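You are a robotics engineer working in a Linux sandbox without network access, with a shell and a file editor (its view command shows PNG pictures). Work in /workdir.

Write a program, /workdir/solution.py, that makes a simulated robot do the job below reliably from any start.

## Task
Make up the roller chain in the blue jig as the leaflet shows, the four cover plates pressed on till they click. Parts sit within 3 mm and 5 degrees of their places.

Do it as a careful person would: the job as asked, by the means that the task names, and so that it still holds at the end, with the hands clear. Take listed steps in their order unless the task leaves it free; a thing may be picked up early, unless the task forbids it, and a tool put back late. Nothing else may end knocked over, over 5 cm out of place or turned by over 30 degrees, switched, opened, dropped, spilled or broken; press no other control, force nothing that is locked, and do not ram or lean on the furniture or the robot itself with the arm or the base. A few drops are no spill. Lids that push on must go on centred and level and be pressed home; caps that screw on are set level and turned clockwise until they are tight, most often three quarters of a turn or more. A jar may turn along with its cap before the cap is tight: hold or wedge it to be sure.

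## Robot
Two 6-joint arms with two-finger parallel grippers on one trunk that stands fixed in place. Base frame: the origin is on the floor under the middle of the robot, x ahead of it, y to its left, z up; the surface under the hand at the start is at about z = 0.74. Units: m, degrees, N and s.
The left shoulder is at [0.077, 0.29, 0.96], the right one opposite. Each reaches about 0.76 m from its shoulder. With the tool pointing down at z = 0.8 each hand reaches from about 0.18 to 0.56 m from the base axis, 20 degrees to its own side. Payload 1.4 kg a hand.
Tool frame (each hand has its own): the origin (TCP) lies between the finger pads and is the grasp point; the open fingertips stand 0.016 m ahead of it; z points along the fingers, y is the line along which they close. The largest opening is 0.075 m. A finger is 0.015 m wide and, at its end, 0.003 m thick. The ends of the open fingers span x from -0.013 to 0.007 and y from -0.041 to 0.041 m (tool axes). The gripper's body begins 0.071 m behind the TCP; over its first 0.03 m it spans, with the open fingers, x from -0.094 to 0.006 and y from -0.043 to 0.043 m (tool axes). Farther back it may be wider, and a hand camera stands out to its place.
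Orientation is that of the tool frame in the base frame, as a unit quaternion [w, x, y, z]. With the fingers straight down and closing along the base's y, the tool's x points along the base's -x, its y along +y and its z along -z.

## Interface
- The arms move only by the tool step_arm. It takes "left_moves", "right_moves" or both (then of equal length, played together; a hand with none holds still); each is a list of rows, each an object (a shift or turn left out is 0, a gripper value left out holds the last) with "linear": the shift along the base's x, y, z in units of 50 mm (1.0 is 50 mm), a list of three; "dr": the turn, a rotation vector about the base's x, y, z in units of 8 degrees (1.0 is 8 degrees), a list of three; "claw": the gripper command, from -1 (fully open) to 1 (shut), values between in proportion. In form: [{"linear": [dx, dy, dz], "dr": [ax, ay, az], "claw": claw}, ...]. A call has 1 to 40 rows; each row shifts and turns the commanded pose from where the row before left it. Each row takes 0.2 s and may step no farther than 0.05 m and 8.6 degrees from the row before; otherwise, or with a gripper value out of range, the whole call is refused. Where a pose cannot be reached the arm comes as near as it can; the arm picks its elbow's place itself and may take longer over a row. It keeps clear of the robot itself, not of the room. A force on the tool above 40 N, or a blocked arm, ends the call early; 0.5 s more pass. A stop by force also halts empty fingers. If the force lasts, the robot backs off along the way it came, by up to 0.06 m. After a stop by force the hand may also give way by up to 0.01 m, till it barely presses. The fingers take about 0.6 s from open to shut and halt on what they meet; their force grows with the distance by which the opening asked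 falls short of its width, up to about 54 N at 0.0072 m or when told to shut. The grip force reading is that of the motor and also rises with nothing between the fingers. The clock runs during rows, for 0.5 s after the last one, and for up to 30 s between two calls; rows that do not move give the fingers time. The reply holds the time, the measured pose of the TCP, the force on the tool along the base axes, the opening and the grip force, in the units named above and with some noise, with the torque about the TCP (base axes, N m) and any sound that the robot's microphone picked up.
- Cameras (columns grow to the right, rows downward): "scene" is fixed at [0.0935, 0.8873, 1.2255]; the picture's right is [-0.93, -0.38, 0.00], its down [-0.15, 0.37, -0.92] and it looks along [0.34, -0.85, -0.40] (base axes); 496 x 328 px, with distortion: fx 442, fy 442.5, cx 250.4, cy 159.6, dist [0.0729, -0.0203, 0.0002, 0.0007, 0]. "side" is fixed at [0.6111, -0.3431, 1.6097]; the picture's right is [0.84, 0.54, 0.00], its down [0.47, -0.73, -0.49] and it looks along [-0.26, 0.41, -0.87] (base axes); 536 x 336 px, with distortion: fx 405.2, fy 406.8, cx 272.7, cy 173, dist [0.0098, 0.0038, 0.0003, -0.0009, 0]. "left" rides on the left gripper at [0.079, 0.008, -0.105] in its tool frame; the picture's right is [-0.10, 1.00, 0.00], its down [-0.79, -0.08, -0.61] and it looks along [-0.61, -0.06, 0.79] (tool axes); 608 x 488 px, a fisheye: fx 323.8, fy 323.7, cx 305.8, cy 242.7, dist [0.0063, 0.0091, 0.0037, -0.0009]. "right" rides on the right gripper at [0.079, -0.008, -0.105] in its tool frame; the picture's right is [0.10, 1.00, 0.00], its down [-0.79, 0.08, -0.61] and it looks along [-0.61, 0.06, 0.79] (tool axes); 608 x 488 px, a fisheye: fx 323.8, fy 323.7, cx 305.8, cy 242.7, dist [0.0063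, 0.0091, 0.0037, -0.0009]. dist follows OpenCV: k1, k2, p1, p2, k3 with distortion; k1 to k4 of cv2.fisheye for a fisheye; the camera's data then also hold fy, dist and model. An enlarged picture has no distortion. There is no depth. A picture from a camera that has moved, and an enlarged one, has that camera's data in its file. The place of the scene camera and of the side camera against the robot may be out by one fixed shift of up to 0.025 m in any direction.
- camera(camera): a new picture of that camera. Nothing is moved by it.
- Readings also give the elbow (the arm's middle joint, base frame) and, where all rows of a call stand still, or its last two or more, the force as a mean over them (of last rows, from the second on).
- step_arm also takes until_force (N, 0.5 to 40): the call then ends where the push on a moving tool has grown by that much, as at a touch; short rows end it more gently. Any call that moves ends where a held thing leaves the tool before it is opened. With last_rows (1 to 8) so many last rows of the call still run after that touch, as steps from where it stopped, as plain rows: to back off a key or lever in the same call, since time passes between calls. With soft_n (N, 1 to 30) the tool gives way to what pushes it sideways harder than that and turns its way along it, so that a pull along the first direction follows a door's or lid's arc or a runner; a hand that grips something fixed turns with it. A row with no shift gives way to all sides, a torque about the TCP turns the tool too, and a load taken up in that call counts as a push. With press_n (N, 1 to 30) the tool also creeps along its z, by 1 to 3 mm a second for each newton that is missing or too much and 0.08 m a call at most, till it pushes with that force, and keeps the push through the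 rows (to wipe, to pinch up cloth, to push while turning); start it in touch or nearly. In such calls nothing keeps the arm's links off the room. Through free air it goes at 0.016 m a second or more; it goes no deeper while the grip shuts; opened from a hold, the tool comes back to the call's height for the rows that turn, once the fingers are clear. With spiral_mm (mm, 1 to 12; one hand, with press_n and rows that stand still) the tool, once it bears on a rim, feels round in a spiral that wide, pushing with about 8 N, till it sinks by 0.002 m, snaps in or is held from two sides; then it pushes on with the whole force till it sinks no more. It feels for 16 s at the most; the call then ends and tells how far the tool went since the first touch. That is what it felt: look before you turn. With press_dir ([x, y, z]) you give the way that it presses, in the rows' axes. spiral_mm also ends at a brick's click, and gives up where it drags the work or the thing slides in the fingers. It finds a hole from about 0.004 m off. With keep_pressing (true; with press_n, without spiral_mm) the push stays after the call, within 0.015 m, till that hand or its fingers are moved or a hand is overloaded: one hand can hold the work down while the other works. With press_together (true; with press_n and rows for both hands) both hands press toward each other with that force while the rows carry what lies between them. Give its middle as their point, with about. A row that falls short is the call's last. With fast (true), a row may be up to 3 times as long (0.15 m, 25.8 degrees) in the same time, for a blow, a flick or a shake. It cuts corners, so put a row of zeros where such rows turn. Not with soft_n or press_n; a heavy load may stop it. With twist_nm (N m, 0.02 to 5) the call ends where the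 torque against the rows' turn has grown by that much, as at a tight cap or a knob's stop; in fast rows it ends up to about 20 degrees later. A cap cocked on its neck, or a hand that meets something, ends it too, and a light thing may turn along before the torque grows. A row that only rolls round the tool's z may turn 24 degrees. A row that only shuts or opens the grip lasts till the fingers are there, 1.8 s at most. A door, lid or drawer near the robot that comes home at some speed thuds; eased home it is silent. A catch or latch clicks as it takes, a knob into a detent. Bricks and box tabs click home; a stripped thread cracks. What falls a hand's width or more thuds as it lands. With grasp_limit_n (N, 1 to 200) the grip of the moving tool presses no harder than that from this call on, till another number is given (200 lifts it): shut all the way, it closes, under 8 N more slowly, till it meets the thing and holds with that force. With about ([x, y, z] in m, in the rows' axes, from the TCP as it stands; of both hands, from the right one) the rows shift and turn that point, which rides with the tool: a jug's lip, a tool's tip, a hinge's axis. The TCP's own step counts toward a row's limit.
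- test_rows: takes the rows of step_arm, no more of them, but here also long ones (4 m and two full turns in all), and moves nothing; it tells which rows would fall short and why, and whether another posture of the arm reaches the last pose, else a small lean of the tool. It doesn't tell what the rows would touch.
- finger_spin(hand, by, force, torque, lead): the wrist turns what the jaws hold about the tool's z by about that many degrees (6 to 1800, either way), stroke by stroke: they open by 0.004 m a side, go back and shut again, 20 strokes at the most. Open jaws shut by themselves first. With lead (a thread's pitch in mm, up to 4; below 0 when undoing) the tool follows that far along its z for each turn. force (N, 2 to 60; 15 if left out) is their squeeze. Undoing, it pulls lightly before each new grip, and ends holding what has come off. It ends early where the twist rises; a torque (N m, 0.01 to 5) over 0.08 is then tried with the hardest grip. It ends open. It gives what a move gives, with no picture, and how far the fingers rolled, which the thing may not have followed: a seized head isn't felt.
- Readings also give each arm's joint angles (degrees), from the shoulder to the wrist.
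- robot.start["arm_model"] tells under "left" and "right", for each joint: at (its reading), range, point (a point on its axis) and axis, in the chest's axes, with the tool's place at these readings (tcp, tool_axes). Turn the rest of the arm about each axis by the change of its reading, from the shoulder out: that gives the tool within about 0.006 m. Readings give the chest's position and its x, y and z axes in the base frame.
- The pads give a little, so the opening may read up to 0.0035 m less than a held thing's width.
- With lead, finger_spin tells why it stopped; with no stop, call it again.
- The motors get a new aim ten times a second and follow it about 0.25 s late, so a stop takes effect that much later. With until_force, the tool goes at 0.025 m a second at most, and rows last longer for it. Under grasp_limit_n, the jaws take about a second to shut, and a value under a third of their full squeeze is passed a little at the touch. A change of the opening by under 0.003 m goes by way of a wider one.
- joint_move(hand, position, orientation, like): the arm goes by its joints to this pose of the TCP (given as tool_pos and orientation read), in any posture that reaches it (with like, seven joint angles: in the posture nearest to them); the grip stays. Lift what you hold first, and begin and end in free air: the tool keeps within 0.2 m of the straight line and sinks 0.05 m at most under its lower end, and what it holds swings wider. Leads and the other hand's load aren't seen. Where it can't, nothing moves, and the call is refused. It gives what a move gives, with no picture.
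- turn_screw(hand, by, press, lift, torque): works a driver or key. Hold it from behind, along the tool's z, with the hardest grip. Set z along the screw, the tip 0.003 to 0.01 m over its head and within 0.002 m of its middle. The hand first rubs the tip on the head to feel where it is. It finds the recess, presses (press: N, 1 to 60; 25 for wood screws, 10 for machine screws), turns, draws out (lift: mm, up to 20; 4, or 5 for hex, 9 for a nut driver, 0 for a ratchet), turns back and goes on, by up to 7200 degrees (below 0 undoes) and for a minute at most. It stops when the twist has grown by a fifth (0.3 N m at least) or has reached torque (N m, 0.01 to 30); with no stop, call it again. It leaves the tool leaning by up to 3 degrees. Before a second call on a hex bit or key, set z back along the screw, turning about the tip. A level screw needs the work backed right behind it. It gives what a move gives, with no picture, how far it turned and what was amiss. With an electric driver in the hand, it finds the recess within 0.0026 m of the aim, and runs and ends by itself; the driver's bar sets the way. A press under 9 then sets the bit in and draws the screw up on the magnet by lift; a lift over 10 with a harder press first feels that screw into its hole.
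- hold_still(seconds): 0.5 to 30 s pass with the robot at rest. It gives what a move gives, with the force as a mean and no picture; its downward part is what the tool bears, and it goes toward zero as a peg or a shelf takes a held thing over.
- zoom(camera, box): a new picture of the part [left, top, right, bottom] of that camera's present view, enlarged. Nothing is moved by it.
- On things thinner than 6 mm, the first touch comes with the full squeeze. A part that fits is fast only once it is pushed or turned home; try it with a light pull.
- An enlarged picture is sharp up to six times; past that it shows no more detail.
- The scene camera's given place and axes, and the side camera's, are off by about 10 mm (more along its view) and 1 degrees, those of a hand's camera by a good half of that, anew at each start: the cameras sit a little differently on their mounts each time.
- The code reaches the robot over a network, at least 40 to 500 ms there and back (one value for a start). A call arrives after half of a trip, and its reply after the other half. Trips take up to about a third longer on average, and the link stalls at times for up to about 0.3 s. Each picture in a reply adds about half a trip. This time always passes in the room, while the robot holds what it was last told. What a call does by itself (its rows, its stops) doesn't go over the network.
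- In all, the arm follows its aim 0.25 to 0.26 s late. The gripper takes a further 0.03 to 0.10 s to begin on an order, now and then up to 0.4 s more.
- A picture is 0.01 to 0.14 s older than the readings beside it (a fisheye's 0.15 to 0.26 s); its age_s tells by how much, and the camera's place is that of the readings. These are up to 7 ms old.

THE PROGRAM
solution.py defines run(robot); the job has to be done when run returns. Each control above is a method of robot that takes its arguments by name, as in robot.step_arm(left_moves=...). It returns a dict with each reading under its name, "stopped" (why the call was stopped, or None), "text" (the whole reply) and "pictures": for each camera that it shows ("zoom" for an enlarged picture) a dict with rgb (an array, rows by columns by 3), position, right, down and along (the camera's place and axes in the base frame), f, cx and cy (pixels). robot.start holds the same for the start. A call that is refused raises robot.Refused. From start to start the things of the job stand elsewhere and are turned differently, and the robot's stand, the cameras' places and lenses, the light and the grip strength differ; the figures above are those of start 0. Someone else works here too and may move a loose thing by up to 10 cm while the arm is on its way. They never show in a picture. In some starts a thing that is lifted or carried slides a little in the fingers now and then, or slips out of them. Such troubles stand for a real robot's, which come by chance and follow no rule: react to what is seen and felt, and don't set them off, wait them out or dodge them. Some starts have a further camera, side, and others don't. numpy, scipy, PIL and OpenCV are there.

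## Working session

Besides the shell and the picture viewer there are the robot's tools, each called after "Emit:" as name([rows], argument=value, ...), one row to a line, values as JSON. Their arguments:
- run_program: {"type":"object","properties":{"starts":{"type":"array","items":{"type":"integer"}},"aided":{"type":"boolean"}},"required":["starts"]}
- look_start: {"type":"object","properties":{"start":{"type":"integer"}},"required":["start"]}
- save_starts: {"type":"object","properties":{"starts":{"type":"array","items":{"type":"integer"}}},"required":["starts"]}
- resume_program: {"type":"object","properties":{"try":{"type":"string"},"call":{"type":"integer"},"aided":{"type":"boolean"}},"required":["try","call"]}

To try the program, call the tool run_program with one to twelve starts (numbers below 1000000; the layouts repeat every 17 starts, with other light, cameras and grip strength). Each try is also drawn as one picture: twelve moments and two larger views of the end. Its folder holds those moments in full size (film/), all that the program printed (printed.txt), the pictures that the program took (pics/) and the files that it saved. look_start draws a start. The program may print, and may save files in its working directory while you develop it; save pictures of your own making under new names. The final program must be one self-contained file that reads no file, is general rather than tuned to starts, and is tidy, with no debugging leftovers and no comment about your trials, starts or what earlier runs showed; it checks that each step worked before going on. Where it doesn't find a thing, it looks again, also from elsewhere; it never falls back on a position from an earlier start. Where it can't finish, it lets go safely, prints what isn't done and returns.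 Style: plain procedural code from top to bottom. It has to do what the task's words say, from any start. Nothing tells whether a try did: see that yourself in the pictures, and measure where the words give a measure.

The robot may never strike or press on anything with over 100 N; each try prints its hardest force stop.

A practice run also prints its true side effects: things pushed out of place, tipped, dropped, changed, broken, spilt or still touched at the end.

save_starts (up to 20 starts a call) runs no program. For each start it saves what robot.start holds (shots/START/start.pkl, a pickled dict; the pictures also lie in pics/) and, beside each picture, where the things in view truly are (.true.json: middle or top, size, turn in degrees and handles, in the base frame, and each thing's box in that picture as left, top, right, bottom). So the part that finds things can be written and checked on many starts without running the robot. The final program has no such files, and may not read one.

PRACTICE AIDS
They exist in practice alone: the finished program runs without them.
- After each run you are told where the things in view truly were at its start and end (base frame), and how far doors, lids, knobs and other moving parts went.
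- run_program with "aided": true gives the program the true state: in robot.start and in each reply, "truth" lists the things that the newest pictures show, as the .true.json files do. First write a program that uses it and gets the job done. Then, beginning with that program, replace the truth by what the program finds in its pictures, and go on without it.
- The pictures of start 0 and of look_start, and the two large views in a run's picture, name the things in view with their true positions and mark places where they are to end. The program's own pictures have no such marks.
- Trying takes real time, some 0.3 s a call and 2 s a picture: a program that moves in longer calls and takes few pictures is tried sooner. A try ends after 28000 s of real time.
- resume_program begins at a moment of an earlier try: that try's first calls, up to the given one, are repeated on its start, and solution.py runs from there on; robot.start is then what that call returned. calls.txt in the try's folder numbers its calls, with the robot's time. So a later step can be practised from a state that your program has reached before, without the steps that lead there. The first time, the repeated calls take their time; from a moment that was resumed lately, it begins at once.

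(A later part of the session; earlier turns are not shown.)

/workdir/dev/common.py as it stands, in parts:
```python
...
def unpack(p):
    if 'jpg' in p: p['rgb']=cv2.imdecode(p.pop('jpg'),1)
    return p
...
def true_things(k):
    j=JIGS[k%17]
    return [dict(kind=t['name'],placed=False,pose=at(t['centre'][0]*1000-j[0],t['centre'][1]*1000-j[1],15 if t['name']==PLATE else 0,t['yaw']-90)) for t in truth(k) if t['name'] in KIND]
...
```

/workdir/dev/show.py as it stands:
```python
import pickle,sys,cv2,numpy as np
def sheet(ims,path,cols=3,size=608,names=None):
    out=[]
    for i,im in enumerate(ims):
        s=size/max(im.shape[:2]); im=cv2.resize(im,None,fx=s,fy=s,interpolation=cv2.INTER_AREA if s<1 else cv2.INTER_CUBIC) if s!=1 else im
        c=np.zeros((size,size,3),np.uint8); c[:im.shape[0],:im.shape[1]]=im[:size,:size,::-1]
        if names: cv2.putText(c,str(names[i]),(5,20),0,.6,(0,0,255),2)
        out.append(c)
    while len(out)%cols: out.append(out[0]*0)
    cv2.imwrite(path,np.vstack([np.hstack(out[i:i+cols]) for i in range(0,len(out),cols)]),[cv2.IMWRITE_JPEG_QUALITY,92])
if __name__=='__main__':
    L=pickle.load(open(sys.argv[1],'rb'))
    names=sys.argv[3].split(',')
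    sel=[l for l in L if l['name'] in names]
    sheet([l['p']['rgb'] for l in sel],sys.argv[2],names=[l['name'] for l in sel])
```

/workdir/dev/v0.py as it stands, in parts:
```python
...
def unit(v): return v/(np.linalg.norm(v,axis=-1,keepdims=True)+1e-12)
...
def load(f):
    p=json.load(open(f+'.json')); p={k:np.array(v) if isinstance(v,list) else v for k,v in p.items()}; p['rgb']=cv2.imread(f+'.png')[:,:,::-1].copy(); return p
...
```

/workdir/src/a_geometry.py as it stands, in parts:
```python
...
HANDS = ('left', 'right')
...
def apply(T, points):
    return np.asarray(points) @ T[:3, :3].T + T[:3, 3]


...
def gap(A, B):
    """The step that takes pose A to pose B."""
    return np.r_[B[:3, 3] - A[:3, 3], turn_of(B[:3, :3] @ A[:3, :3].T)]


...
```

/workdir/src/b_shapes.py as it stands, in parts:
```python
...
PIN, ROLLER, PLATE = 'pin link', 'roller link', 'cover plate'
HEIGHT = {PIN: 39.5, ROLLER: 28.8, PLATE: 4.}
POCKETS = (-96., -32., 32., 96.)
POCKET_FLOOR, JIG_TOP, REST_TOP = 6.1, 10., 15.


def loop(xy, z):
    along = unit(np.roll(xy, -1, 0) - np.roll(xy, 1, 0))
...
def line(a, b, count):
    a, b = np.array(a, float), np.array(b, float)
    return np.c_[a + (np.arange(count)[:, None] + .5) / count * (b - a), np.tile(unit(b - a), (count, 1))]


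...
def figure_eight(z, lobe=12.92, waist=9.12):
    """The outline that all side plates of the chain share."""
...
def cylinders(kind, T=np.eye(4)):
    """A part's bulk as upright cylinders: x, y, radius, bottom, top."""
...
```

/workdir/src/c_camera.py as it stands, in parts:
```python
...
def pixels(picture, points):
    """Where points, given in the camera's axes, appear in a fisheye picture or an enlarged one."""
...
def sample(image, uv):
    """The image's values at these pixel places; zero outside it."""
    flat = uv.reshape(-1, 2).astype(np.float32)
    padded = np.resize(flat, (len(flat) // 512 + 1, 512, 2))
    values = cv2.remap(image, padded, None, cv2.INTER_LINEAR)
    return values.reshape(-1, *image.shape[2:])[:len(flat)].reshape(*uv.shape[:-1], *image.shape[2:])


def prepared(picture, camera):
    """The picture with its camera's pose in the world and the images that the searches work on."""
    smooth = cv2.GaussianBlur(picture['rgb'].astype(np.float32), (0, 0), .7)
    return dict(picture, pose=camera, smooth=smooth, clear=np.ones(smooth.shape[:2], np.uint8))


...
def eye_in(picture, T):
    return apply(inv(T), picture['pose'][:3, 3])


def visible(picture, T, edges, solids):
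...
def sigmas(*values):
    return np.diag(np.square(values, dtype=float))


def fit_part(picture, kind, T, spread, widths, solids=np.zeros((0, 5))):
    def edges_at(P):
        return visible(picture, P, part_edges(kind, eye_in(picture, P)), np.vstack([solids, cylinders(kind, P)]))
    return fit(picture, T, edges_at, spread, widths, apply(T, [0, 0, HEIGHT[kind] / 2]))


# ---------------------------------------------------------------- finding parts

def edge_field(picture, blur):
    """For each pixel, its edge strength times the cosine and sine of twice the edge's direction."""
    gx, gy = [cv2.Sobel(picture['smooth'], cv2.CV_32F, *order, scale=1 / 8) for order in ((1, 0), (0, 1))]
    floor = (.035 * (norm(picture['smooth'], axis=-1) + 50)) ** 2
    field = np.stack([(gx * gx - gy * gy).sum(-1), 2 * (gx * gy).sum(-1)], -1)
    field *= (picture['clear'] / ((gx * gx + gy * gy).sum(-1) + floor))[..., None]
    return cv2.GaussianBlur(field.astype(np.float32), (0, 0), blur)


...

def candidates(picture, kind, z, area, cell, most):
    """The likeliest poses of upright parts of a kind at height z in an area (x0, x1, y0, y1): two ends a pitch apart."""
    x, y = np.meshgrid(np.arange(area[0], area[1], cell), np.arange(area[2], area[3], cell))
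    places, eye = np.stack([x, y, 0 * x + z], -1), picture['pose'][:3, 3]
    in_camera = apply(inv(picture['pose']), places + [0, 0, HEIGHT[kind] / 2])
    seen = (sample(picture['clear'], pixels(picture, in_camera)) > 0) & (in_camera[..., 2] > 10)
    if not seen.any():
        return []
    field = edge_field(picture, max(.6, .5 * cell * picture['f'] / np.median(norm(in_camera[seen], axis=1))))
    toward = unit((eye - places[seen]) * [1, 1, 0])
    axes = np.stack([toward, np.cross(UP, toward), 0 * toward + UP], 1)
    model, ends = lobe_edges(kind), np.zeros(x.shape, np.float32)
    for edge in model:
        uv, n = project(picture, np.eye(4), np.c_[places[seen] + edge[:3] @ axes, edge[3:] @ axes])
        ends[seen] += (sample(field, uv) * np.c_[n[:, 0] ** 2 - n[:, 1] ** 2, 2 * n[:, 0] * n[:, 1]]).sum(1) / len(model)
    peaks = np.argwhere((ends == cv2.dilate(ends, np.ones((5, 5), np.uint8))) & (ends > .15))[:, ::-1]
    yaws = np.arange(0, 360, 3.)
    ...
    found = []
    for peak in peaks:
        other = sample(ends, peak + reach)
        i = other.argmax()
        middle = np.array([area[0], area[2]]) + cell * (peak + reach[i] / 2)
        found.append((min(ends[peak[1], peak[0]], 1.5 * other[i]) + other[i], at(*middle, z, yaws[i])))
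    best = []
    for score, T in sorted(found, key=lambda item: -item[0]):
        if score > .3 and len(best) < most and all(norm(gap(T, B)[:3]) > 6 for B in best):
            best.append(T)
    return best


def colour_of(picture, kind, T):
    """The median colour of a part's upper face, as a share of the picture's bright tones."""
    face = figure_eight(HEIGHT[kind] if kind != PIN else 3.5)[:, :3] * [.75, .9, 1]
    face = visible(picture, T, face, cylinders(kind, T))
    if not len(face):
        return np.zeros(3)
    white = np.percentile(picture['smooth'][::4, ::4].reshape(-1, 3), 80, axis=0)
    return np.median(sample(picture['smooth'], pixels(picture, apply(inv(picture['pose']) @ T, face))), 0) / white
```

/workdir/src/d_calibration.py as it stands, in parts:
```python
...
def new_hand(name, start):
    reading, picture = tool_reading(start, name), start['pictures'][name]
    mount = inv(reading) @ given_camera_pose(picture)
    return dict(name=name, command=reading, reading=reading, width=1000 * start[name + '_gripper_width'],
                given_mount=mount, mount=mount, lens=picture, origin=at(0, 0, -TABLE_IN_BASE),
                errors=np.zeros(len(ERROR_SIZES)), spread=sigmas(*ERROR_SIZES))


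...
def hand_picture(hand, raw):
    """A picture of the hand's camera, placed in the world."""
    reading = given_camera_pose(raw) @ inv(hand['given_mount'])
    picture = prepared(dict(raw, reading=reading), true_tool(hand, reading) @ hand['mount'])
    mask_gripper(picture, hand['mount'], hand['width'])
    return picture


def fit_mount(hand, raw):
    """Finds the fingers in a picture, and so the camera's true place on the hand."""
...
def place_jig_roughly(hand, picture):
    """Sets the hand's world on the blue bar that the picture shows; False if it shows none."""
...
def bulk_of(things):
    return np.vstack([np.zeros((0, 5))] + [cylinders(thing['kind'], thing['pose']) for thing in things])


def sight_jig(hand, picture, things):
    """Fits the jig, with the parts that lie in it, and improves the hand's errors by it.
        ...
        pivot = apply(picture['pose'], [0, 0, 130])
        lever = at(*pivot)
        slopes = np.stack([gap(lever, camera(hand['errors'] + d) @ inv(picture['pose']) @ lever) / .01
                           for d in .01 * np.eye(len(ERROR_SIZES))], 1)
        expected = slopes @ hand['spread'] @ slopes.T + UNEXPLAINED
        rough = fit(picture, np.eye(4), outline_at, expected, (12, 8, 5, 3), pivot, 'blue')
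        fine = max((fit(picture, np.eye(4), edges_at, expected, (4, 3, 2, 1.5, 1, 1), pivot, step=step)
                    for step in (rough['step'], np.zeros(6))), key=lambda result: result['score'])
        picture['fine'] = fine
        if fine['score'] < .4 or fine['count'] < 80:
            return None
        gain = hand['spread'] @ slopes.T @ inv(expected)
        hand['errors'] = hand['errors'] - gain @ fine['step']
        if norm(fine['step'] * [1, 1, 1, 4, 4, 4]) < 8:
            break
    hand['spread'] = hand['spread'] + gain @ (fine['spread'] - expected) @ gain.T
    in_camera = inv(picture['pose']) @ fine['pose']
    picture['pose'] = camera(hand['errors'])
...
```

```bash
cd /workdir; python3 - <<'E'
import re
s=open('src/c_camera.py').read()
s=s.replace('''    return dict(picture, pose=camera, smooth=smooth, clear=np.ones(smooth.shape[:2], np.uint8))''',
'''    white = np.percentile(smooth[::4, ::4].reshape(-1, 3), 80, axis=0)
    return dict(picture, pose=camera, smooth=smooth, white=white, clear=np.ones(smooth.shape[:2], np.uint8))''')
i=s.index('# ---------------------------------------------------------------- finding parts')
open('src/c_camera.py','w').write(s[:i].rstrip('\n')+'\n')
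tail=s[i:]
j=tail.index('def colour_of')
tail=tail[:j]
tail=tail.replace("if score > .3 and len(best) < most and all(norm(gap(T, B)[:3]) > 6 for B in best):",
 "if score > .3 and len(best) < most and all(norm(gap(T, B)[:3]) > 6 for B in best) and plausible(picture, kind, T):")
tail=tail.replace("def candidates(",'''def plausible(picture, kind, T):
    """Whether a loose part could stand there, clear of the jig and the leaflet, and has its kind's colour."""
    x, y = abs(T[:2, 3])
    if (x < 35 and y < 185) or (T[0, 3] > LEAFLET_FOOT - 8 and y < 200) or norm(eye_in(picture, T)) > 550:
        return False
    face = figure_eight(HEIGHT[kind] if kind != PIN else 3.5)[:, :3] * [.75, .9, 1]
    face = visible(picture, T, face, cylinders(kind, T))
    if not len(face):
        return False
    colour = np.median(sample(picture['smooth'], pixels(picture, apply(inv(picture['pose']) @ T, face))), 0)
    red, green, blue = colour / picture['white']
    if kind == PLATE:
        return blue < .5 * red
    return blue > .65 * red and (green > .3 if kind == PIN else green < .7)


def candidates(''')
tail+='''def find_parts(picture):
    """The loose upright parts that a whole picture shows, the clearest first."""
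    found = []
    for kind, z in ((PIN, 0), (ROLLER, 0), (PLATE, REST_TOP), (PLATE, 0)):
        for T in candidates(picture, kind, z, TABLE_AREA, 2., 8):
            result = fit_part(picture, kind, T, sigmas(3, 3, 2, .5, .5, 8), (2, 1.5, 1, 1, .8, .8))
            if result['score'] > .52 and result['count'] > 60 and plausible(picture, kind, result['pose']):
                found.append(dict(kind=kind, pose=result['pose'], placed=False, score=result['score'],
                                  distance=norm(eye_in(picture, T))))
    parts = []
    for part in sorted(found, key=lambda part: -part['score']):
        if not any(overlap(picture, part, other) for other in parts):
            parts.append(part)
    return parts


def overlap(picture, one, other):
    """Whether two parts fill nearly the same place, or lie on nearly the same line of sight."""
    a, b = [apply(part['pose'], [0, 0, HEIGHT[part['kind']] / 2]) - picture['pose'][:3, 3] for part in (one, other)]
    return norm(a - b) < 26 or norm(np.cross(a, unit(b))) < 14


def update_map(picture, things):
    """Brings the list of things up to date with a whole picture."""
    found = find_parts(picture)
    for thing in [thing for thing in things if not thing['placed']]:
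        same = [part for part in found if part['kind'] == thing['kind'] and apart(part, thing) < 22]
        others = bulk_of([other for other in things if other is not thing])
        if same:
            found = [part for part in found if part is not same[0]]
            if same[0]['distance'] < max(thing['distance'] + 40, 300) or apart(same[0], thing) > 10:
                thing.update(same[0])
        elif norm(eye_in(picture, thing['pose'])) < 350:
            result = fit_part(picture, thing['kind'], thing['pose'], sigmas(4, 4, 2, .5, .5, 4), (4, 3, 2, 1.5, 1, 1), others)
            if result['score'] > .52 and result['count'] > 60:
                thing.update(pose=result['pose'], score=result['score'], distance=norm(eye_in(picture, thing['pose'])))
            elif result['score'] < .4 and result['count'] > 90:
                forget(things, thing)
    things += [part for part in found if all(apart(part, thing) > 26 for thing in things)]


def apart(one, other):
    return norm(one['pose'][:2, 3] - other['pose'][:2, 3])


def forget(things, thing):
    things[:] = [other for other in things if other is not thing]
'''
open('src/e_finding.py','w').write('\n\n'+tail)
s=open('src/b_shapes.py').read()
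s=s.replace("POCKET_FLOOR, JIG_TOP, REST_TOP = 6.1, 10., 15.\n","POCKET_FLOOR, JIG_TOP, REST_TOP = 6.1, 10., 15.\nLEAFLET_FOOT, LEAFLET_LEAN = 126., .4\nTABLE_AREA = (-290, 250, -400, 470)\n")
open('src/b_shapes.py','w').write(s)
s=open('src/d_calibration.py').read()
s=s.replace("        picture['fine'] = fine\n","")
open('src/d_calibration.py','w').write(s)
E
cat > dev/an9.py <<'E'
exec(open('/workdir/dev/common.py').read())
for run in sys.argv[1:]:
  L=pickle.load(open(f'/workdir/runs/009_start{run}/log.pkl','rb')); true=true_things(int(run)); things=[]
  for h in HANDS:
    Lh=[l for l in L if l['h']==h]; S=dict(Lh[0]['r'],pictures={h:unpack(Lh[0]['p'])}); hand=new_hand(h,S); fit_mount(hand,S['pictures'][h])
    place_jig_roughly(hand,hand_picture(hand,unpack(Lh[1]['p'])))
    for i,l in enumerate(Lh[1:]):
        if l['name'] not in('survey','pose'): continue
        p=hand_picture(hand,unpack(l['p'])); J=sight_jig(hand,p,things); t0=time.time(); update_map(p,things)
        err=[min([norm(t['pose'][:3,3]-u['pose'][:3,3]) for u in true if u['kind']==t['kind']]) for t in things]
        print(run,h,l['name'],J is not None,len(things),'maxerr %.1f'%max([e for e in err if e<20]),'%.1fs'%(time.time()-t0),[(t['kind'],t['pose'][:3,3].round(),round(t['score'],2)) for t,e in zip(things,err) if e>=10])
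E
python3 dev/an9.py 2 6 > dev/o1.txt & python3 dev/an9.py 17 14 > dev/o2.txt; wait; cat dev/o1.txt dev/o2.txt | cut -c1-220
```

```text
2 left survey True 10 maxerr 7.1 6.2s [('cover plate', array([ -98.00, -256.00,   -0.00]), np.float64(0.65)), ('cover plate', array([ -40.00, -243.00,    0.00]), np.float64(0.61))]
2 left survey True 12 maxerr 7.1 4.0s [('cover plate', array([ -98.00, -256.00,   -0.00]), np.float64(0.65)), ('cover plate', array([ -40.00, -243.00,    0.00]), np.float64(0.61)), ('cover plate', array([  43.00, -183.00
2 left survey True 12 maxerr 4.3 5.1s [('cover plate', array([ -98.00, -256.00,   -0.00]), np.float64(0.65)), ('cover plate', array([ -40.00, -243.00,    0.00]), np.float64(0.61)), ('cover plate', array([  43.00, -183.00
2 left pose True 14 maxerr 5.0 5.0s [('cover plate', array([  43.00, -183.00,   16.00]), np.float64(0.54))]
2 left pose True 15 maxerr 5.0 5.1s [('cover plate', array([  43.00, -183.00,   16.00]), np.float64(0.54)), ('cover plate', array([ -36.00, -207.00,   13.00]), np.float64(0.54))]
2 left pose True 16 maxerr 5.0 1.7s [('cover plate', array([  43.00, -183.00,   16.00]), np.float64(0.54)), ('cover plate', array([ -37.00, -207.00,   13.00]), np.float64(0.55)), ('cover plate', array([ -96.00, -220.00, 
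2 left pose True 17 maxerr 5.0 1.8s [('cover plate', array([  43.00, -183.00,   16.00]), np.float64(0.54)), ('cover plate', array([ -37.00, -207.00,   13.00]), np.float64(0.55)), ('cover plate', array([ -96.00, -220.00, 
2 left pose True 17 maxerr 5.0 1.7s [('cover plate', array([  43.00, -183.00,   16.00]), np.float64(0.54)), ('cover plate', array([ -37.00, -207.00,   13.00]), np.float64(0.55)), ('cover plate', array([ -96.00, -220.00, 
2 left pose True 17 maxerr 5.0 1.7s [('cover plate', array([  43.00, -183.00,   16.00]), np.float64(0.54)), ('cover plate', array([ -37.00, -207.00,   13.00]), np.float64(0.55)), ('cover plate', array([ -96.00, -220.00, 
2 left pose True 17 maxerr 5.0 1.8s [('cover plate', array([  43.00, -183.00,   16.00]), np.float64(0.54)), ('cover plate', array([ -37.00, -207.00,   13.00]), np.float64(0.55)), ('cover plate', array([ -96.00, -220.00, 
2 left pose True 19 maxerr 18.4 3.4s [('cover plate', array([ -34.00, -220.00,   15.00]), np.float64(0.58)), ('cover plate', array([  43.00, -183.00,   16.00]), np.float64(0.54)), ('cover plate', array([ -37.00, -207.00,
2 left pose True 19 maxerr 18.4 2.0s [('cover plate', array([ -34.00, -220.00,   15.00]), np.float64(0.58)), ('cover plate', array([  43.00, -183.00,   16.00]), np.float64(0.54)), ('cover plate', array([ -37.00, -207.00,
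2 left pose True 19 maxerr 18.4 1.8s [('cover plate', array([ -34.00, -220.00,   15.00]), np.float64(0.58)), ('cover plate', array([  43.00, -183.00,   16.00]), np.float64(0.54)), ('cover plate', array([ -37.00, -207.00,
2 left pose True 19 maxerr 18.4 3.0s [('cover plate', array([ -34.00, -220.00,   15.00]), np.float64(0.58)), ('cover plate', array([  43.00, -183.00,   16.00]), np.float64(0.54)), ('cover plate', array([ -37.00, -207.00,
2 left pose True 19 maxerr 18.4 2.0s [('cover plate', array([ -34.00, -220.00,   15.00]), np.float64(0.58)), ('cover plate', array([  43.00, -183.00,   16.00]), np.float64(0.54)), ('cover plate', array([ -39.00, -205.00,
2 left pose True 19 maxerr 18.4 2.0s [('pin link', array([  91.00,  272.00,    1.00]), np.float64(0.64)), ('cover plate', array([ -34.00, -220.00,   15.00]), np.float64(0.58)), ('cover plate', array([  43.00, -183.00,   
2 right survey True 19 maxerr 14.3 6.0s [('pin link', array([  91.00,  272.00,    1.00]), np.float64(0.64)), ('cover plate', array([  43.00, -183.00,   16.00]), np.float64(0.54)), ('cover plate', array([ -39.00, -205.00,
2 right survey True 18 maxerr 14.3 1.7s [('pin link', array([  91.00,  272.00,    1.00]), np.float64(0.64)), ('cover plate', array([  43.00, -183.00,   16.00]), np.float64(0.54)), ('cover plate', array([ -39.00, -205.00,
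2 right survey True 18 maxerr 14.3 6.4s [('pin link', array([  91.00,  272.00,    1.00]), np.float64(0.64)), ('cover plate', array([  43.00, -183.00,   16.00]), np.float64(0.54)), ('cover plate', array([ -39.00, -205.00,
2 right pose True 18 maxerr 14.3 5.5s [('pin link', array([  91.00,  272.00,    1.00]), np.float64(0.64)), ('cover plate', array([  43.00, -183.00,   16.00]), np.float64(0.54)), ('cover plate', array([ -39.00, -205.00,  
2 right pose True 17 maxerr 4.4 4.3s [('cover plate', array([ -39.00, -205.00,   13.00]), np.float64(0.55)), ('cover plate', array([ -95.00, -217.00,   12.00]), np.float64(0.63)), ('cover plate', array([  34.00, -218.00,
2 right pose True 17 maxerr 4.4 2.0s [('cover plate', array([ -39.00, -205.00,   13.00]), np.float64(0.55)), ('cover plate', array([ -95.00, -217.00,   12.00]), np.float64(0.63)), ('cover plate', array([  34.00, -218.00,
2 right pose True 17 maxerr 4.4 2.0s [('cover plate', array([ -37.00, -205.00,   14.00]), np.float64(0.53)), ('cover plate', array([ -95.00, -217.00,   12.00]), np.float64(0.63)), ('cover plate', array([  34.00, -218.00,
2 right pose True 17 maxerr 4.4 2.1s [('cover plate', array([ -37.00, -205.00,   14.00]), np.float64(0.53)), ('cover plate', array([ -95.00, -217.00,   12.00]), np.float64(0.63)), ('cover plate', array([  34.00, -218.00,
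2 right pose True 17 maxerr 4.4 1.7s [('cover plate', array([ -37.00, -205.00,   14.00]), np.float64(0.53)), ('cover plate', array([ -95.00, -217.00,   12.00]), np.float64(0.63)), ('cover plate', array([  34.00, -218.00,
2 right pose True 17 maxerr 4.4 1.7s [('cover plate', array([ -37.00, -205.00,   14.00]), np.float64(0.53)), ('cover plate', array([ -95.00, -217.00,   12.00]), np.float64(0.63)), ('cover plate', array([  34.00, -218.00,
2 right pose True 17 maxerr 4.4 2.8s [('cover plate', array([ -37.00, -205.00,   14.00]), np.float64(0.53)), ('cover plate', array([ -95.00, -217.00,   12.00]), np.float64(0.63)), ('cover plate', array([  34.00, -218.00,
2 right pose True 17 maxerr 4.4 1.8s [('cover plate', array([ -37.00, -205.00,   14.00]), np.float64(0.53)), ('cover plate', array([ -95.00, -217.00,   12.00]), np.float64(0.63)), ('cover plate', array([  34.00, -218.00,
2 right pose True 17 maxerr 4.4 1.5s [('cover plate', array([ -37.00, -205.00,   14.00]), np.float64(0.53)), ('cover plate', array([ -95.00, -217.00,   12.00]), np.float64(0.63)), ('cover plate', array([  34.00, -218.00,
2 right pose True 16 maxerr 4.4 3.7s [('cover plate', array([ -37.00, -205.00,   14.00]), np.float64(0.53)), ('cover plate', array([  34.00, -218.00,   -1.00]), np.float64(0.55)), ('cover plate', array([ -94.00, -267.00,
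2 right pose True 16 maxerr 4.4 2.0s [('cover plate', array([ -37.00, -205.00,   14.00]), np.float64(0.53)), ('cover plate', array([  34.00, -218.00,   -1.00]), np.float64(0.55)), ('cover plate', array([ -94.00, -267.00,
2 right pose True 16 maxerr 4.4 1.5s [('cover plate', array([ -37.00, -205.00,   14.00]), np.float64(0.53)), ('cover plate', array([  34.00, -218.00,   -1.00]), np.float64(0.55)), ('cover plate', array([ -94.00, -267.00,
6 left survey True 8 maxerr 6.5 4.5s []
6 left survey True 8 maxerr 6.5 6.2s []
6 left survey True 8 maxerr 5.3 5.2s []
6 left pose True 8 maxerr 5.3 4.3s []
6 left pose True 9 maxerr 5.3 3.1s [('cover plate', array([ -26.00, -244.00,   13.00]), np.float64(0.54))]
6 left pose True 9 maxerr 5.3 1.7s [('cover plate', array([ -26.00, -244.00,   13.00]), np.float64(0.54))]
6 left pose True 10 maxerr 5.3 1.7s [('cover plate', array([ -26.00, -244.00,   13.00]), np.float64(0.54))]
6 left pose True 10 maxerr 5.3 1.5s [('cover plate', array([ -26.00, -244.00,   13.00]), np.float64(0.54))]
6 left pose True 10 maxerr 5.3 1.5s [('cover plate', array([ -26.00, -244.00,   13.00]), np.float64(0.54))]
6 left pose True 10 maxerr 5.3 1.8s [('cover plate', array([ -26.00, -244.00,   13.00]), np.float64(0.54))]
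6 left pose True 13 maxerr 19.1 3.4s [('cover plate', array([ -26.00, -255.00,   15.00]), np.float64(0.62)), ('cover plate', array([ -83.00, -307.00,    0.00]), np.float64(0.63)), ('cover plate', array([-141.00, -263.00,
6 left pose True 13 maxerr 19.1 1.9s [('cover plate', array([ -26.00, -255.00,   15.00]), np.float64(0.62)), ('cover plate', array([ -83.00, -307.00,    0.00]), np.float64(0.63)), ('cover plate', array([-141.00, -263.00,
6 left pose True 13 maxerr 19.1 1.7s [('cover plate', array([ -26.00, -255.00,   15.00]), np.float64(0.62)), ('cover plate', array([ -83.00, -307.00,    0.00]), np.float64(0.63)), ('cover plate', array([-141.00, -263.00,
6 left pose True 13 maxerr 19.1 5.7s [('cover plate', array([ -26.00, -255.00,   15.00]), np.float64(0.62)), ('cover plate', array([ -83.00, -307.00,    0.00]), np.float64(0.63)), ('cover plate', array([-141.00, -263.00,
6 left pose True 13 maxerr 19.8 2.6s [('cover plate', array([ -29.00, -250.00,   16.00]), np.float64(0.54)), ('cover plate', array([ -83.00, -307.00,    0.00]), np.float64(0.63)), ('cover plate', array([-141.00, -263.00,
6 left pose True 13 maxerr 19.8 1.8s [('cover plate', array([ -29.00, -250.00,   16.00]), np.float64(0.54)), ('cover plate', array([ -83.00, -307.00,    0.00]), np.float64(0.63)), ('cover plate', array([-141.00, -263.00,
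6 right survey True 14 maxerr 19.8 5.2s [('cover plate', array([ -29.00, -250.00,   16.00]), np.float64(0.54)), ('cover plate', array([ -83.00, -307.00,    0.00]), np.float64(0.63)), ('cover plate', array([-141.00, -263.
6 right survey True 14 maxerr 3.5 2.6s [('cover plate', array([ -83.00, -307.00,    0.00]), np.float64(0.63)), ('cover plate', array([ -56.00, -288.00,    2.00]), np.float64(0.53))]
6 right survey True 15 maxerr 3.5 4.7s [('cover plate', array([ -83.00, -307.00,    0.00]), np.float64(0.63)), ('cover plate', array([ -56.00, -288.00,    2.00]), np.float64(0.53))]
6 right pose True 15 maxerr 3.5 2.7s [('cover plate', array([ -83.00, -307.00,    0.00]), np.float64(0.63)), ('cover plate', array([ -56.00, -288.00,    2.00]), np.float64(0.53))]
6 right pose True 15 maxerr 3.5 4.6s [('cover plate', array([ -83.00, -307.00,    0.00]), np.float64(0.63)), ('cover plate', array([ -56.00, -288.00,    2.00]), np.float64(0.53))]
6 right pose True 15 maxerr 3.5 4.0s [('cover plate', array([ -83.00, -307.00,    0.00]), np.float64(0.63)), ('cover plate', array([ -56.00, -288.00,    2.00]), np.float64(0.53))]
6 right pose True 15 maxerr 3.9 2.0s [('cover plate', array([ -83.00, -307.00,    0.00]), np.float64(0.63)), ('cover plate', array([ -56.00, -288.00,    2.00]), np.float64(0.53))]
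6 right pose True 14 maxerr 3.5 2.3s [('cover plate', array([ -83.00, -307.00,    0.00]), np.float64(0.63))]
6 right pose True 14 maxerr 3.5 1.7s [('cover plate', array([ -83.00, -307.00,    0.00]), np.float64(0.63))]
6 right pose True 14 maxerr 3.5 1.8s [('cover plate', array([ -83.00, -307.00,    0.00]), np.float64(0.63))]
6 right pose True 14 maxerr 3.5 5.7s [('cover plate', array([ -83.00, -307.00,    0.00]), np.float64(0.63))]
6 right pose True 14 maxerr 3.3 1.8s [('cover plate', array([ -83.00, -307.00,    0.00]), np.float64(0.63))]
6 right pose True 14 maxerr 3.3 1.4s [('cover plate', array([ -83.00, -307.00,    0.00]), np.float64(0.63))]
6 right pose True 14 maxerr 3.3 2.0s [('cover plate', array([ -83.00, -307.00,    0.00]), np.float64(0.63))]
6 right pose True 14 maxerr 3.4 1.6s [('cover plate', array([ -83.00, -307.00,    0.00]), np.float64(0.63))]
6 right pose True 14 maxerr 3.4 1.4s [('cover plate', array([ -83.00, -307.00,    0.00]), np.float64(0.63))]
17 left survey True 10 maxerr 7.7 6.2s [('cover plate', array([  14.00, -229.00,   -1.00]), np.float64(0.6))]
17 left survey True 10 maxerr 4.7 2.2s [('cover plate', array([  14.00, -229.00,   -1.00]), np.float64(0.6))]
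17 left survey True 12 maxerr 4.7 4.3s [('cover plate', array([  14.00, -229.00,   -1.00]), np.float64(0.6))]
17 left pose True 12 maxerr 4.9 6.1s [('cover plate', array([  10.00, -231.00,    0.00]), np.float64(0.58))]
17 left pose True 12 maxerr 4.9 4.8s [('cover plate', array([  10.00, -231.00,    0.00]), np.float64(0.58))]
17 left pose True 12 maxerr 4.5 2.2s [('cover plate', array([  10.00, -231.00,    0.00]), np.float64(0.58))]
17 left pose True 12 maxerr 4.5 1.7s [('cover plate', array([  10.00, -231.00,    0.00]), np.float64(0.58))]
17 left pose True 12 maxerr 4.5 1.7s [('cover plate', array([  10.00, -231.00,    0.00]), np.float64(0.58))]
17 left pose True 12 maxerr 4.5 1.8s [('cover plate', array([  10.00, -231.00,    0.00]), np.float64(0.58))]
17 left pose True 12 maxerr 4.5 1.7s [('cover plate', array([  10.00, -231.00,    0.00]), np.float64(0.58))]
17 left pose True 12 maxerr 4.5 2.3s [('cover plate', array([  10.00, -231.00,    0.00]), np.float64(0.58))]
17 left pose True 12 maxerr 4.5 1.9s [('cover plate', array([  10.00, -231.00,    0.00]), np.float64(0.58))]
17 left pose True 12 maxerr 4.5 1.6s [('cover plate', array([  10.00, -231.00,    0.00]), np.float64(0.58))]
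17 left pose True 12 maxerr 4.5 3.3s [('cover plate', array([  10.00, -231.00,    0.00]), np.float64(0.58))]
17 left pose True 12 maxerr 4.5 2.4s [('cover plate', array([  10.00, -231.00,    0.00]), np.float64(0.58))]
17 left pose True 12 maxerr 4.5 1.6s [('cover plate', array([  10.00, -231.00,    0.00]), np.float64(0.58))]
17 right survey True 13 maxerr 4.5 5.9s []
17 right survey True 13 maxerr 3.9 1.8s []
17 right survey True 13 maxerr 3.9 2.0s []
17 right pose True 13 maxerr 3.8 4.3s []
17 right pose True 13 maxerr 3.8 5.2s []
17 right pose True 13 maxerr 3.8 3.4s []
17 right pose True 13 maxerr 15.6 1.9s [('pin link', array([ 135.00,  354.00,    0.00]), np.float64(0.54))]
17 right pose True 13 maxerr 15.6 1.9s [('pin link', array([ 135.00,  354.00,    0.00]), np.float64(0.54))]
17 right pose True 13 maxerr 15.6 1.6s [('pin link', array([ 135.00,  354.00,    0.00]), np.float64(0.54))]
17 right pose True 13 maxerr 15.6 1.8s [('pin link', array([ 135.00,  354.00,    0.00]), np.float64(0.54))]
17 right pose True 13 maxerr 15.6 3.6s [('pin link', array([ 135.00,  354.00,    0.00]), np.float64(0.54))]
17 right pose True 13 maxerr 15.6 1.5s [('pin link', array([ 135.00,  354.00,    0.00]), np.float64(0.54))]
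17 right pose True 13 maxerr 15.6 1.4s [('pin link', array([ 135.00,  354.00,    0.00]), np.float64(0.54))]
17 right pose True 13 maxerr 15.6 3.5s [('pin link', array([ 135.00,  354.00,    0.00]), np.float64(0.54))]
17 right pose True 13 maxerr 6.1 1.9s []
17 right pose True 13 maxerr 6.1 1.3s []
14 left survey True 7 maxerr 4.4 5.0s []
14 left survey True 7 maxerr 4.4 1.3s []
14 left survey True 8 maxerr 4.7 4.5s []
14 left pose True 10 maxerr 14.7 6.3s [('cover plate', array([ -86.00, -279.00,    0.00]), np.float64(0.54)), ('cover plate', array([ -36.00, -289.00,   15.00]), np.float64(0.53))]
14 left pose True 14 maxerr 14.7 4.3s [('cover plate', array([ -86.00, -279.00,    0.00]), np.float64(0.54)), ('cover plate', array([ -36.00, -289.00,   15.00]), np.float64(0.53)), ('cover plate', array([  -6.00, -261.00
14 left pose True 14 maxerr 14.7 2.1s [('cover plate', array([ -90.00, -258.00,   14.00]), np.float64(0.55)), ('cover plate', array([ -36.00, -289.00,   15.00]), np.float64(0.53)), ('cover plate', array([  -6.00, -261.00
14 left pose True 14 maxerr 14.7 2.2s [('cover plate', array([ -90.00, -258.00,   14.00]), np.float64(0.55)), ('cover plate', array([ -36.00, -289.00,   15.00]), np.float64(0.53)), ('cover plate', array([  -6.00, -261.00
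14 left pose True 14 maxerr 14.7 2.2s [('cover plate', array([ -90.00, -258.00,   14.00]), np.float64(0.55)), ('cover plate', array([ -36.00, -289.00,   15.00]), np.float64(0.53)), ('cover plate', array([  -6.00, -261.00
14 left pose True 14 maxerr 14.7 2.1s [('cover plate', array([ -90.00, -258.00,   14.00]), np.float64(0.55)), ('cover plate', array([ -36.00, -289.00,   15.00]), np.float64(0.53)), ('cover plate', array([  -6.00, -261.00
14 left pose True 14 maxerr 14.7 1.6s [('cover plate', array([ -90.00, -258.00,   14.00]), np.float64(0.55)), ('cover plate', array([ -36.00, -289.00,   15.00]), np.float64(0.53)), ('cover plate', array([  -6.00, -261.00
14 left pose True 15 maxerr 18.5 1.8s [('cover plate', array([ -90.00, -258.00,   14.00]), np.float64(0.55)), ('cover plate', array([ -31.00, -270.00,   15.00]), np.float64(0.58)), ('cover plate', array([  -6.00, -261.00
14 left pose True 15 maxerr 18.5 1.5s [('cover plate', array([ -90.00, -258.00,   14.00]), np.float64(0.55)), ('cover plate', array([ -31.00, -270.00,   15.00]), np.float64(0.58)), ('cover plate', array([  -6.00, -261.00
14 left pose True 15 maxerr 18.5 1.0s [('cover plate', array([ -90.00, -258.00,   14.00]), np.float64(0.55)), ('cover plate', array([ -31.00, -270.00,   15.00]), np.float64(0.58)), ('cover plate', array([  -6.00, -261.00
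14 left pose True 15 maxerr 18.5 1.7s [('cover plate', array([ -90.00, -258.00,   14.00]), np.float64(0.55)), ('cover plate', array([ -31.00, -270.00,   15.00]), np.float64(0.58)), ('cover plate', array([  -6.00, -261.00
14 left pose True 16 maxerr 12.3 2.0s [('cover plate', array([ -85.00, -255.00,   13.00]), np.float64(0.65)), ('cover plate', array([ -31.00, -258.00,   14.00]), np.float64(0.58)), ('cover plate', array([  -6.00, -261.00
14 left pose True 16 maxerr 12.3 1.8s [('cover plate', array([ -85.00, -255.00,   13.00]), np.float64(0.65)), ('cover plate', array([ -31.00, -258.00,   14.00]), np.float64(0.58)), ('cover plate', array([  -6.00, -261.00
14 right survey True 18 maxerr 12.3 7.3s [('cover plate', array([ -85.00, -255.00,   13.00]), np.float64(0.65)), ('cover plate', array([ -31.00, -258.00,   14.00]), np.float64(0.58)), ('cover plate', array([  -6.00, -261
14 right survey True 18 maxerr 3.6 2.1s [('cover plate', array([ -85.00, -255.00,   13.00]), np.float64(0.65)), ('cover plate', array([ -31.00, -258.00,   14.00]), np.float64(0.58)), ('cover plate', array([  -6.00, -261.
14 right survey True 18 maxerr 3.6 3.4s [('cover plate', array([ -85.00, -255.00,   13.00]), np.float64(0.65)), ('cover plate', array([ -31.00, -258.00,   14.00]), np.float64(0.58)), ('cover plate', array([  -6.00, -261.
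14 right pose True 18 maxerr 3.6 6.1s [('cover plate', array([ -85.00, -255.00,   13.00]), np.float64(0.65)), ('cover plate', array([ -31.00, -258.00,   14.00]), np.float64(0.58)), ('cover plate', array([  -6.00, -261.00
14 right pose True 18 maxerr 3.9 6.1s [('cover plate', array([ -85.00, -255.00,   13.00]), np.float64(0.65)), ('cover plate', array([ -31.00, -258.00,   14.00]), np.float64(0.58)), ('cover plate', array([  -6.00, -261.00
14 right pose True 18 maxerr 3.9 5.6s [('cover plate', array([ -85.00, -255.00,   13.00]), np.float64(0.65)), ('cover plate', array([ -31.00, -258.00,   14.00]), np.float64(0.58)), ('cover plate', array([  -6.00, -261.00
14 right pose True 18 maxerr 3.9 2.2s [('cover plate', array([ -85.00, -255.00,   13.00]), np.float64(0.65)), ('cover plate', array([ -31.00, -258.00,   14.00]), np.float64(0.58)), ('cover plate', array([  -6.00, -261.00
14 right pose True 18 maxerr 2.8 2.1s [('cover plate', array([ -85.00, -255.00,   13.00]), np.float64(0.65)), ('cover plate', array([ -31.00, -258.00,   14.00]), np.float64(0.58)), ('cover plate', array([  -6.00, -261.00
14 right pose True 18 maxerr 3.3 2.1s [('cover plate', array([ -85.00, -255.00,   13.00]), np.float64(0.65)), ('cover plate', array([ -31.00, -258.00,   14.00]), np.float64(0.58)), ('cover plate', array([  -6.00, -261.00
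14 right pose True 18 maxerr 3.6 2.0s [('cover plate', array([ -85.00, -255.00,   13.00]), np.float64(0.65)), ('cover plate', array([ -31.00, -258.00,   14.00]), np.float64(0.58)), ('cover plate', array([  -6.00, -261.00
14 right pose True 18 maxerr 2.8 3.0s [('cover plate', array([ -85.00, -255.00,   13.00]), np.float64(0.65)), ('cover plate', array([ -31.00, -258.00,   14.00]), np.float64(0.58)), ('cover plate', array([  -6.00, -261.00
14 right pose True 18 maxerr 2.7 1.7s [('cover plate', array([ -85.00, -255.00,   13.00]), np.float64(0.65)), ('cover plate', array([ -30.00, -260.00,   16.00]), np.float64(0.56)), ('cover plate', array([  -6.00, -261.00
14 right pose True 17 maxerr 2.8 1.5s [('cover plate', array([ -85.00, -255.00,   13.00]), np.float64(0.65)), ('cover plate', array([ -30.00, -260.00,   16.00]), np.float64(0.56)), ('cover plate', array([  -6.00, -261.00
14 right pose True 17 maxerr 3.2 5.9s [('cover plate', array([ -85.00, -255.00,   13.00]), np.float64(0.65)), ('cover plate', array([ -30.00, -260.00,   16.00]), np.float64(0.56)), ('cover plate', array([  -6.00, -261.00
14 right pose True 17 maxerr 3.7 4.4s [('cover plate', array([ -85.00, -255.00,   13.00]), np.float64(0.65)), ('cover plate', array([ -30.00, -260.00,   16.00]), np.float64(0.56)), ('cover plate', array([  -6.00, -261.00
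14 right pose True 17 maxerr 4.4 1.7s [('cover plate', array([ -83.00, -258.00,   14.00]), np.float64(0.52)), ('cover plate', array([ -30.00, -260.00,   16.00]), np.float64(0.56)), ('cover plate', array([  -6.00, -261.00
```

```bash
cd /workdir; cat > dev/an10.py <<'E'
exec(open('/workdir/dev/common.py').read())
# cache calibrated pictures
out=[]
for run in ('2','6','14','17'):
  L=pickle.load(open(f'/workdir/runs/009_start{run}/log.pkl','rb'))
  for h in HANDS:
    Lh=[l for l in L if l['h']==h]; S=dict(Lh[0]['r'],pictures={h:unpack(Lh[0]['p'])}); hand=new_hand(h,S); fit_mount(hand,S['pictures'][h])
    place_jig_roughly(hand,hand_picture(hand,unpack(Lh[1]['p'])))
    for i,l in enumerate(Lh[1:]):
        if l['name'] not in('survey','pose'): continue
        jpg=l['p'].get('jpg',None)
        p=hand_picture(hand,unpack(l['p'])); J=sight_jig(hand,p,[])
        if i<12: out.append((run,h,l['name'],{k:v for k,v in p.items() if k not in('smooth','blue')}))
pickle.dump(out,open('/tmp/cal.pkl','wb'))
E
python3 dev/an10.py; cat > dev/t.py <<'E'
exec(open('/workdir/dev/common.py').read())
out=pickle.load(open('/tmp/cal.pkl','rb')); ims=[]
for run,h,n,p in out:
    if h=='right' and n=='survey' and norm(p['pose'][:2,3]-[0,-260])<330:
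        q=prepared(p,p['pose']); c=q['smooth']/q['white']; t=[t for t in true_things(int(run)) if t['kind']==PLATE]
        uv=pixels(p,apply(inv(p['pose']),np.mean([x['pose'][:3,3] for x in t],0))).astype(int); x0=max(0,uv[0]-110); y0=max(0,uv[1]-110)
        br=np.clip((1-c[...,2]/(c[...,0]+.02))*255,0,255).astype(np.uint8); gb=np.clip((c[...,1]-c[...,2])/(c[...,0]+.02)*400,0,255).astype(np.uint8)
        ims+=[a[y0:y0+220,x0:x0+220] for a in (p['rgb'],np.dstack([br]*3),np.dstack([gb]*3))]
print(len(ims)); sheet(ims[::1][:24],'/workdir/dev/a.jpg',cols=6,size=260)
E
python3 dev/t.py
```

```text
33
```

View /workdir/dev/a.jpg

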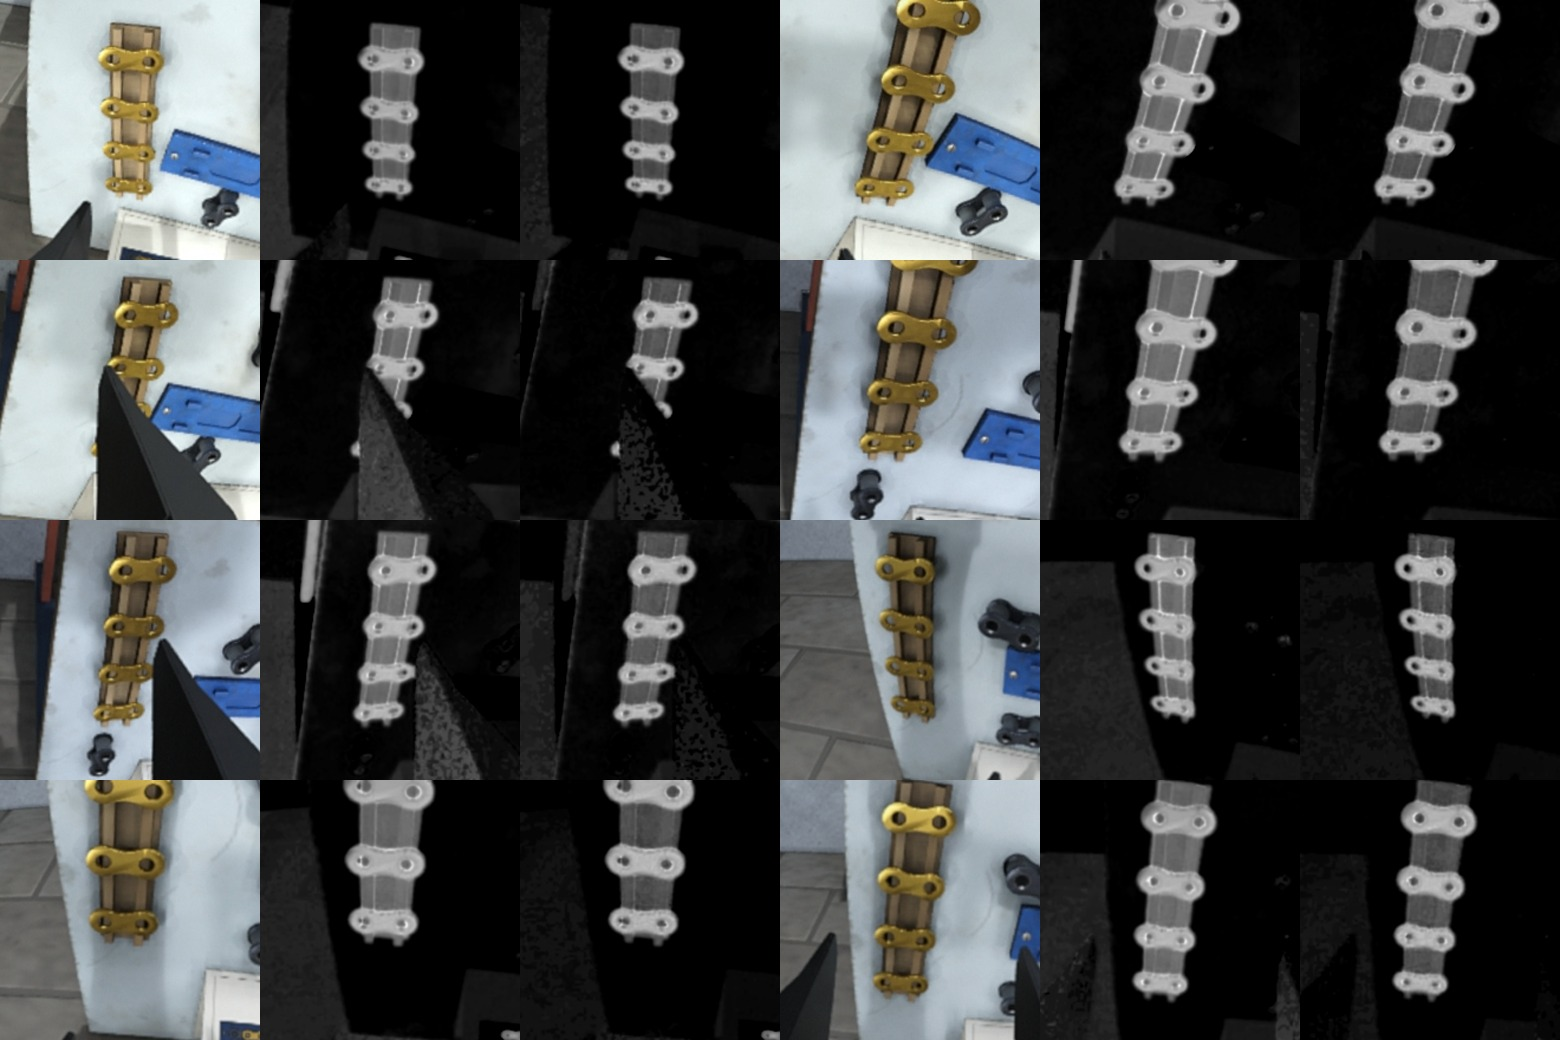

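```bash
cd /workdir; python3 - <<'E'
s=open('src/c_camera.py').read()
s=s.replace('''    return dict(picture, pose=camera, smooth=smooth, white=white, clear=np.ones(smooth.shape[:2], np.uint8))''',
'''    red, green, blue = np.moveaxis(smooth / white, -1, 0)
    brass = 200 * np.clip(((green - blue) / (red + .03) - .27) / .16, 0, 1).astype(np.float32)
    return dict(picture, pose=camera, smooth=smooth, white=white, brass=brass, clear=np.ones(brass.shape, np.uint8))''')
s=s.replace("def fit_part(picture, kind, T, spread, widths, solids=np.zeros((0, 5))):","def fit_part(picture, kind, T, spread, widths, solids=np.zeros((0, 5)), image='smooth'):")
s=s.replace("apply(T, [0, 0, HEIGHT[kind] / 2]))\n","apply(T, [0, 0, HEIGHT[kind] / 2]), image)\n")
open('src/c_camera.py','w').write(s)
s=open('src/e_finding.py').read()
s=s.replace('''def edge_field(picture, blur):''','''def edge_field(picture, image, blur):''')
s=s.replace('''    gx, gy = [cv2.Sobel(picture['smooth'], cv2.CV_32F, *order, scale=1 / 8) for order in ((1, 0), (0, 1))]
    floor = (.035 * (norm(picture['smooth'], axis=-1) + 50)) ** 2''','''    gx, gy = [np.atleast_3d(cv2.Sobel(picture[image], cv2.CV_32F, *order, scale=1 / 8)) for order in ((1, 0), (0, 1))]
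    floor = (.035 * (norm(picture['smooth'], axis=-1) + 50)) ** 2''')
s=s.replace('''    field = edge_field(picture, max(.6, .5 * cell * picture['f'] / np.median(norm(in_camera[seen], axis=1))))''',
'''    blur = max(.6, .5 * cell * picture['f'] / np.median(norm(in_camera[seen], axis=1)))
    field = edge_field(picture, 'brass' if kind == PLATE else 'smooth', blur)''')
s=s.replace('''    colour = np.median(sample(picture['smooth'], pixels(picture, apply(inv(picture['pose']) @ T, face))), 0)
    red, green, blue = colour / picture['white']
    if kind == PLATE:
        return blue < .5 * red
''','''    uv = pixels(picture, apply(inv(picture['pose']) @ T, face))
    if kind == PLATE:
        return sample(picture['brass'], uv).mean() > 150 and norm(eye_in(picture, T)) < 400
    red, green, blue = np.median(sample(picture['smooth'], uv), 0) / picture['white']
''')
open('src/e_finding.py','w').write(s)
E
cat > dev/an9.py <<'E'
exec(open('/workdir/dev/common.py').read())
out=pickle.load(open('/tmp/cal.pkl','rb'))
for run in sys.argv[1:]:
    true=true_things(int(run)); things=[]; line=[]; bad=set(); tt=[]
    for r,h,n,p in out:
        if r!=run: continue
        q=prepared(p,p['pose']); q['clear']=p['clear']; t0=time.time(); update_map(q,things); tt.append(time.time()-t0)
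        err=[min([norm(t['pose'][:3,3]-u['pose'][:3,3]) for u in true if u['kind']==t['kind']]) for t in things]
        line.append('%d/%d'%(len(things),sum(e>8 for e in err)))
        bad|={(t['kind'][:3],*t['pose'][:3,3].round().astype(int).tolist(),int(100*t['score']),int(t['distance'])) for t,e in zip(things,err) if e>8}
    print(run,' '.join(line),'t %.1f'%np.mean(tt)); print('   ',sorted(bad)[:8])
E
export OMP_NUM_THREADS=1 OPENBLAS_NUM_THREADS=1; python3 dev/an9.py 2 6 > dev/o1.txt & python3 dev/an9.py 17 14 > dev/o2.txt; wait; cat dev/o1.txt dev/o2.txt | cut -c1-400
```

```text
Traceback (most recent call last):
  File "/workdir/dev/an9.py", line 7, in <module>
    q=prepared(p,p['pose']); q['clear']=p['clear']; t0=time.time(); update_map(q,things); tt.append(time.time()-t0)
                                                                    ~~~~~~~~~~^^^^^^^^^^
  File "/workdir/src/e_finding.py", line 98, in update_map
    found = find_parts(picture)
  File "/workdir/src/e_finding.py", line 78, in find_parts
    for T in candidates(picture, kind, z, TABLE_AREA, 2., 8):
             ~~~~~~~~~~^^^^^^^^^^^^^^^^^^^^^^^^^^^^^^^^^^^^^
  File "/workdir/src/e_finding.py", line 54, in candidates
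    model, ends = lobe_edges(kind), np.zeros(x.shape, np.float32)
                  ~~~~~~~~~~^^^^^^
  File "/workdir/src/e_finding.py", line 20, in lobe_edges
    return np.vstack([foot, ring(0, top - .5, 4.5, 6), *flanks(0, 5, 8, top - 2, np.array([1e3, 0]), 5)])
                                                        ~~~~~~^^^^^^^^^^^^^^^^^^^^^^^^^^^^^^^^^^^^^^^^^
  File "/workdir/src/b_shapes.py", line 65, in flanks
    return [line([*foot, z0], [*foot, z1], count) for foot in feet]
            ~~~~^^^^^^^^^^^^^^^^^^^^^^^^^^^^^^^^^
TypeError: 'list' object is not callable
Traceback (most recent call last):
  File "/workdir/dev/an9.py", line 7, in <module>
    q=prepared(p,p['pose']); q['clear']=p['clear']; t0=time.time(); update_map(q,things); tt.append(time.time()-t0)
                                                                    ~~~~~~~~~~^^^^^^^^^^
  File "/workdir/src/e_finding.py", line 98, in update_map
    found = find_parts(picture)
  File "/workdir/src/e_finding.py", line 78, in find_parts
    for T in candidates(picture, kind, z, TABLE_AREA, 2., 8):
             ~~~~~~~~~~^^^^^^^^^^^^^^^^^^^^^^^^^^^^^^^^^^^^^
  File "/workdir/src/e_finding.py", line 54, in candidates
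    model, ends = lobe_edges(kind), np.zeros(x.shape, np.float32)
                  ~~~~~~~~~~^^^^^^
  File "/workdir/src/e_finding.py", line 20, in lobe_edges
    return np.vstack([foot, ring(0, top - .5, 4.5, 6), *flanks(0, 5, 8, top - 2, np.array([1e3, 0]), 5)])
                                                        ~~~~~~^^^^^^^^^^^^^^^^^^^^^^^^^^^^^^^^^^^^^^^^^
  File "/workdir/src/b_shapes.py", line 65, in flanks
    return [line([*foot, z0], [*foot, z1], count) for foot in feet]
            ~~~~^^^^^^^^^^^^^^^^^^^^^^^^^^^^^^^^^
TypeError: 'list' object is not callable
```

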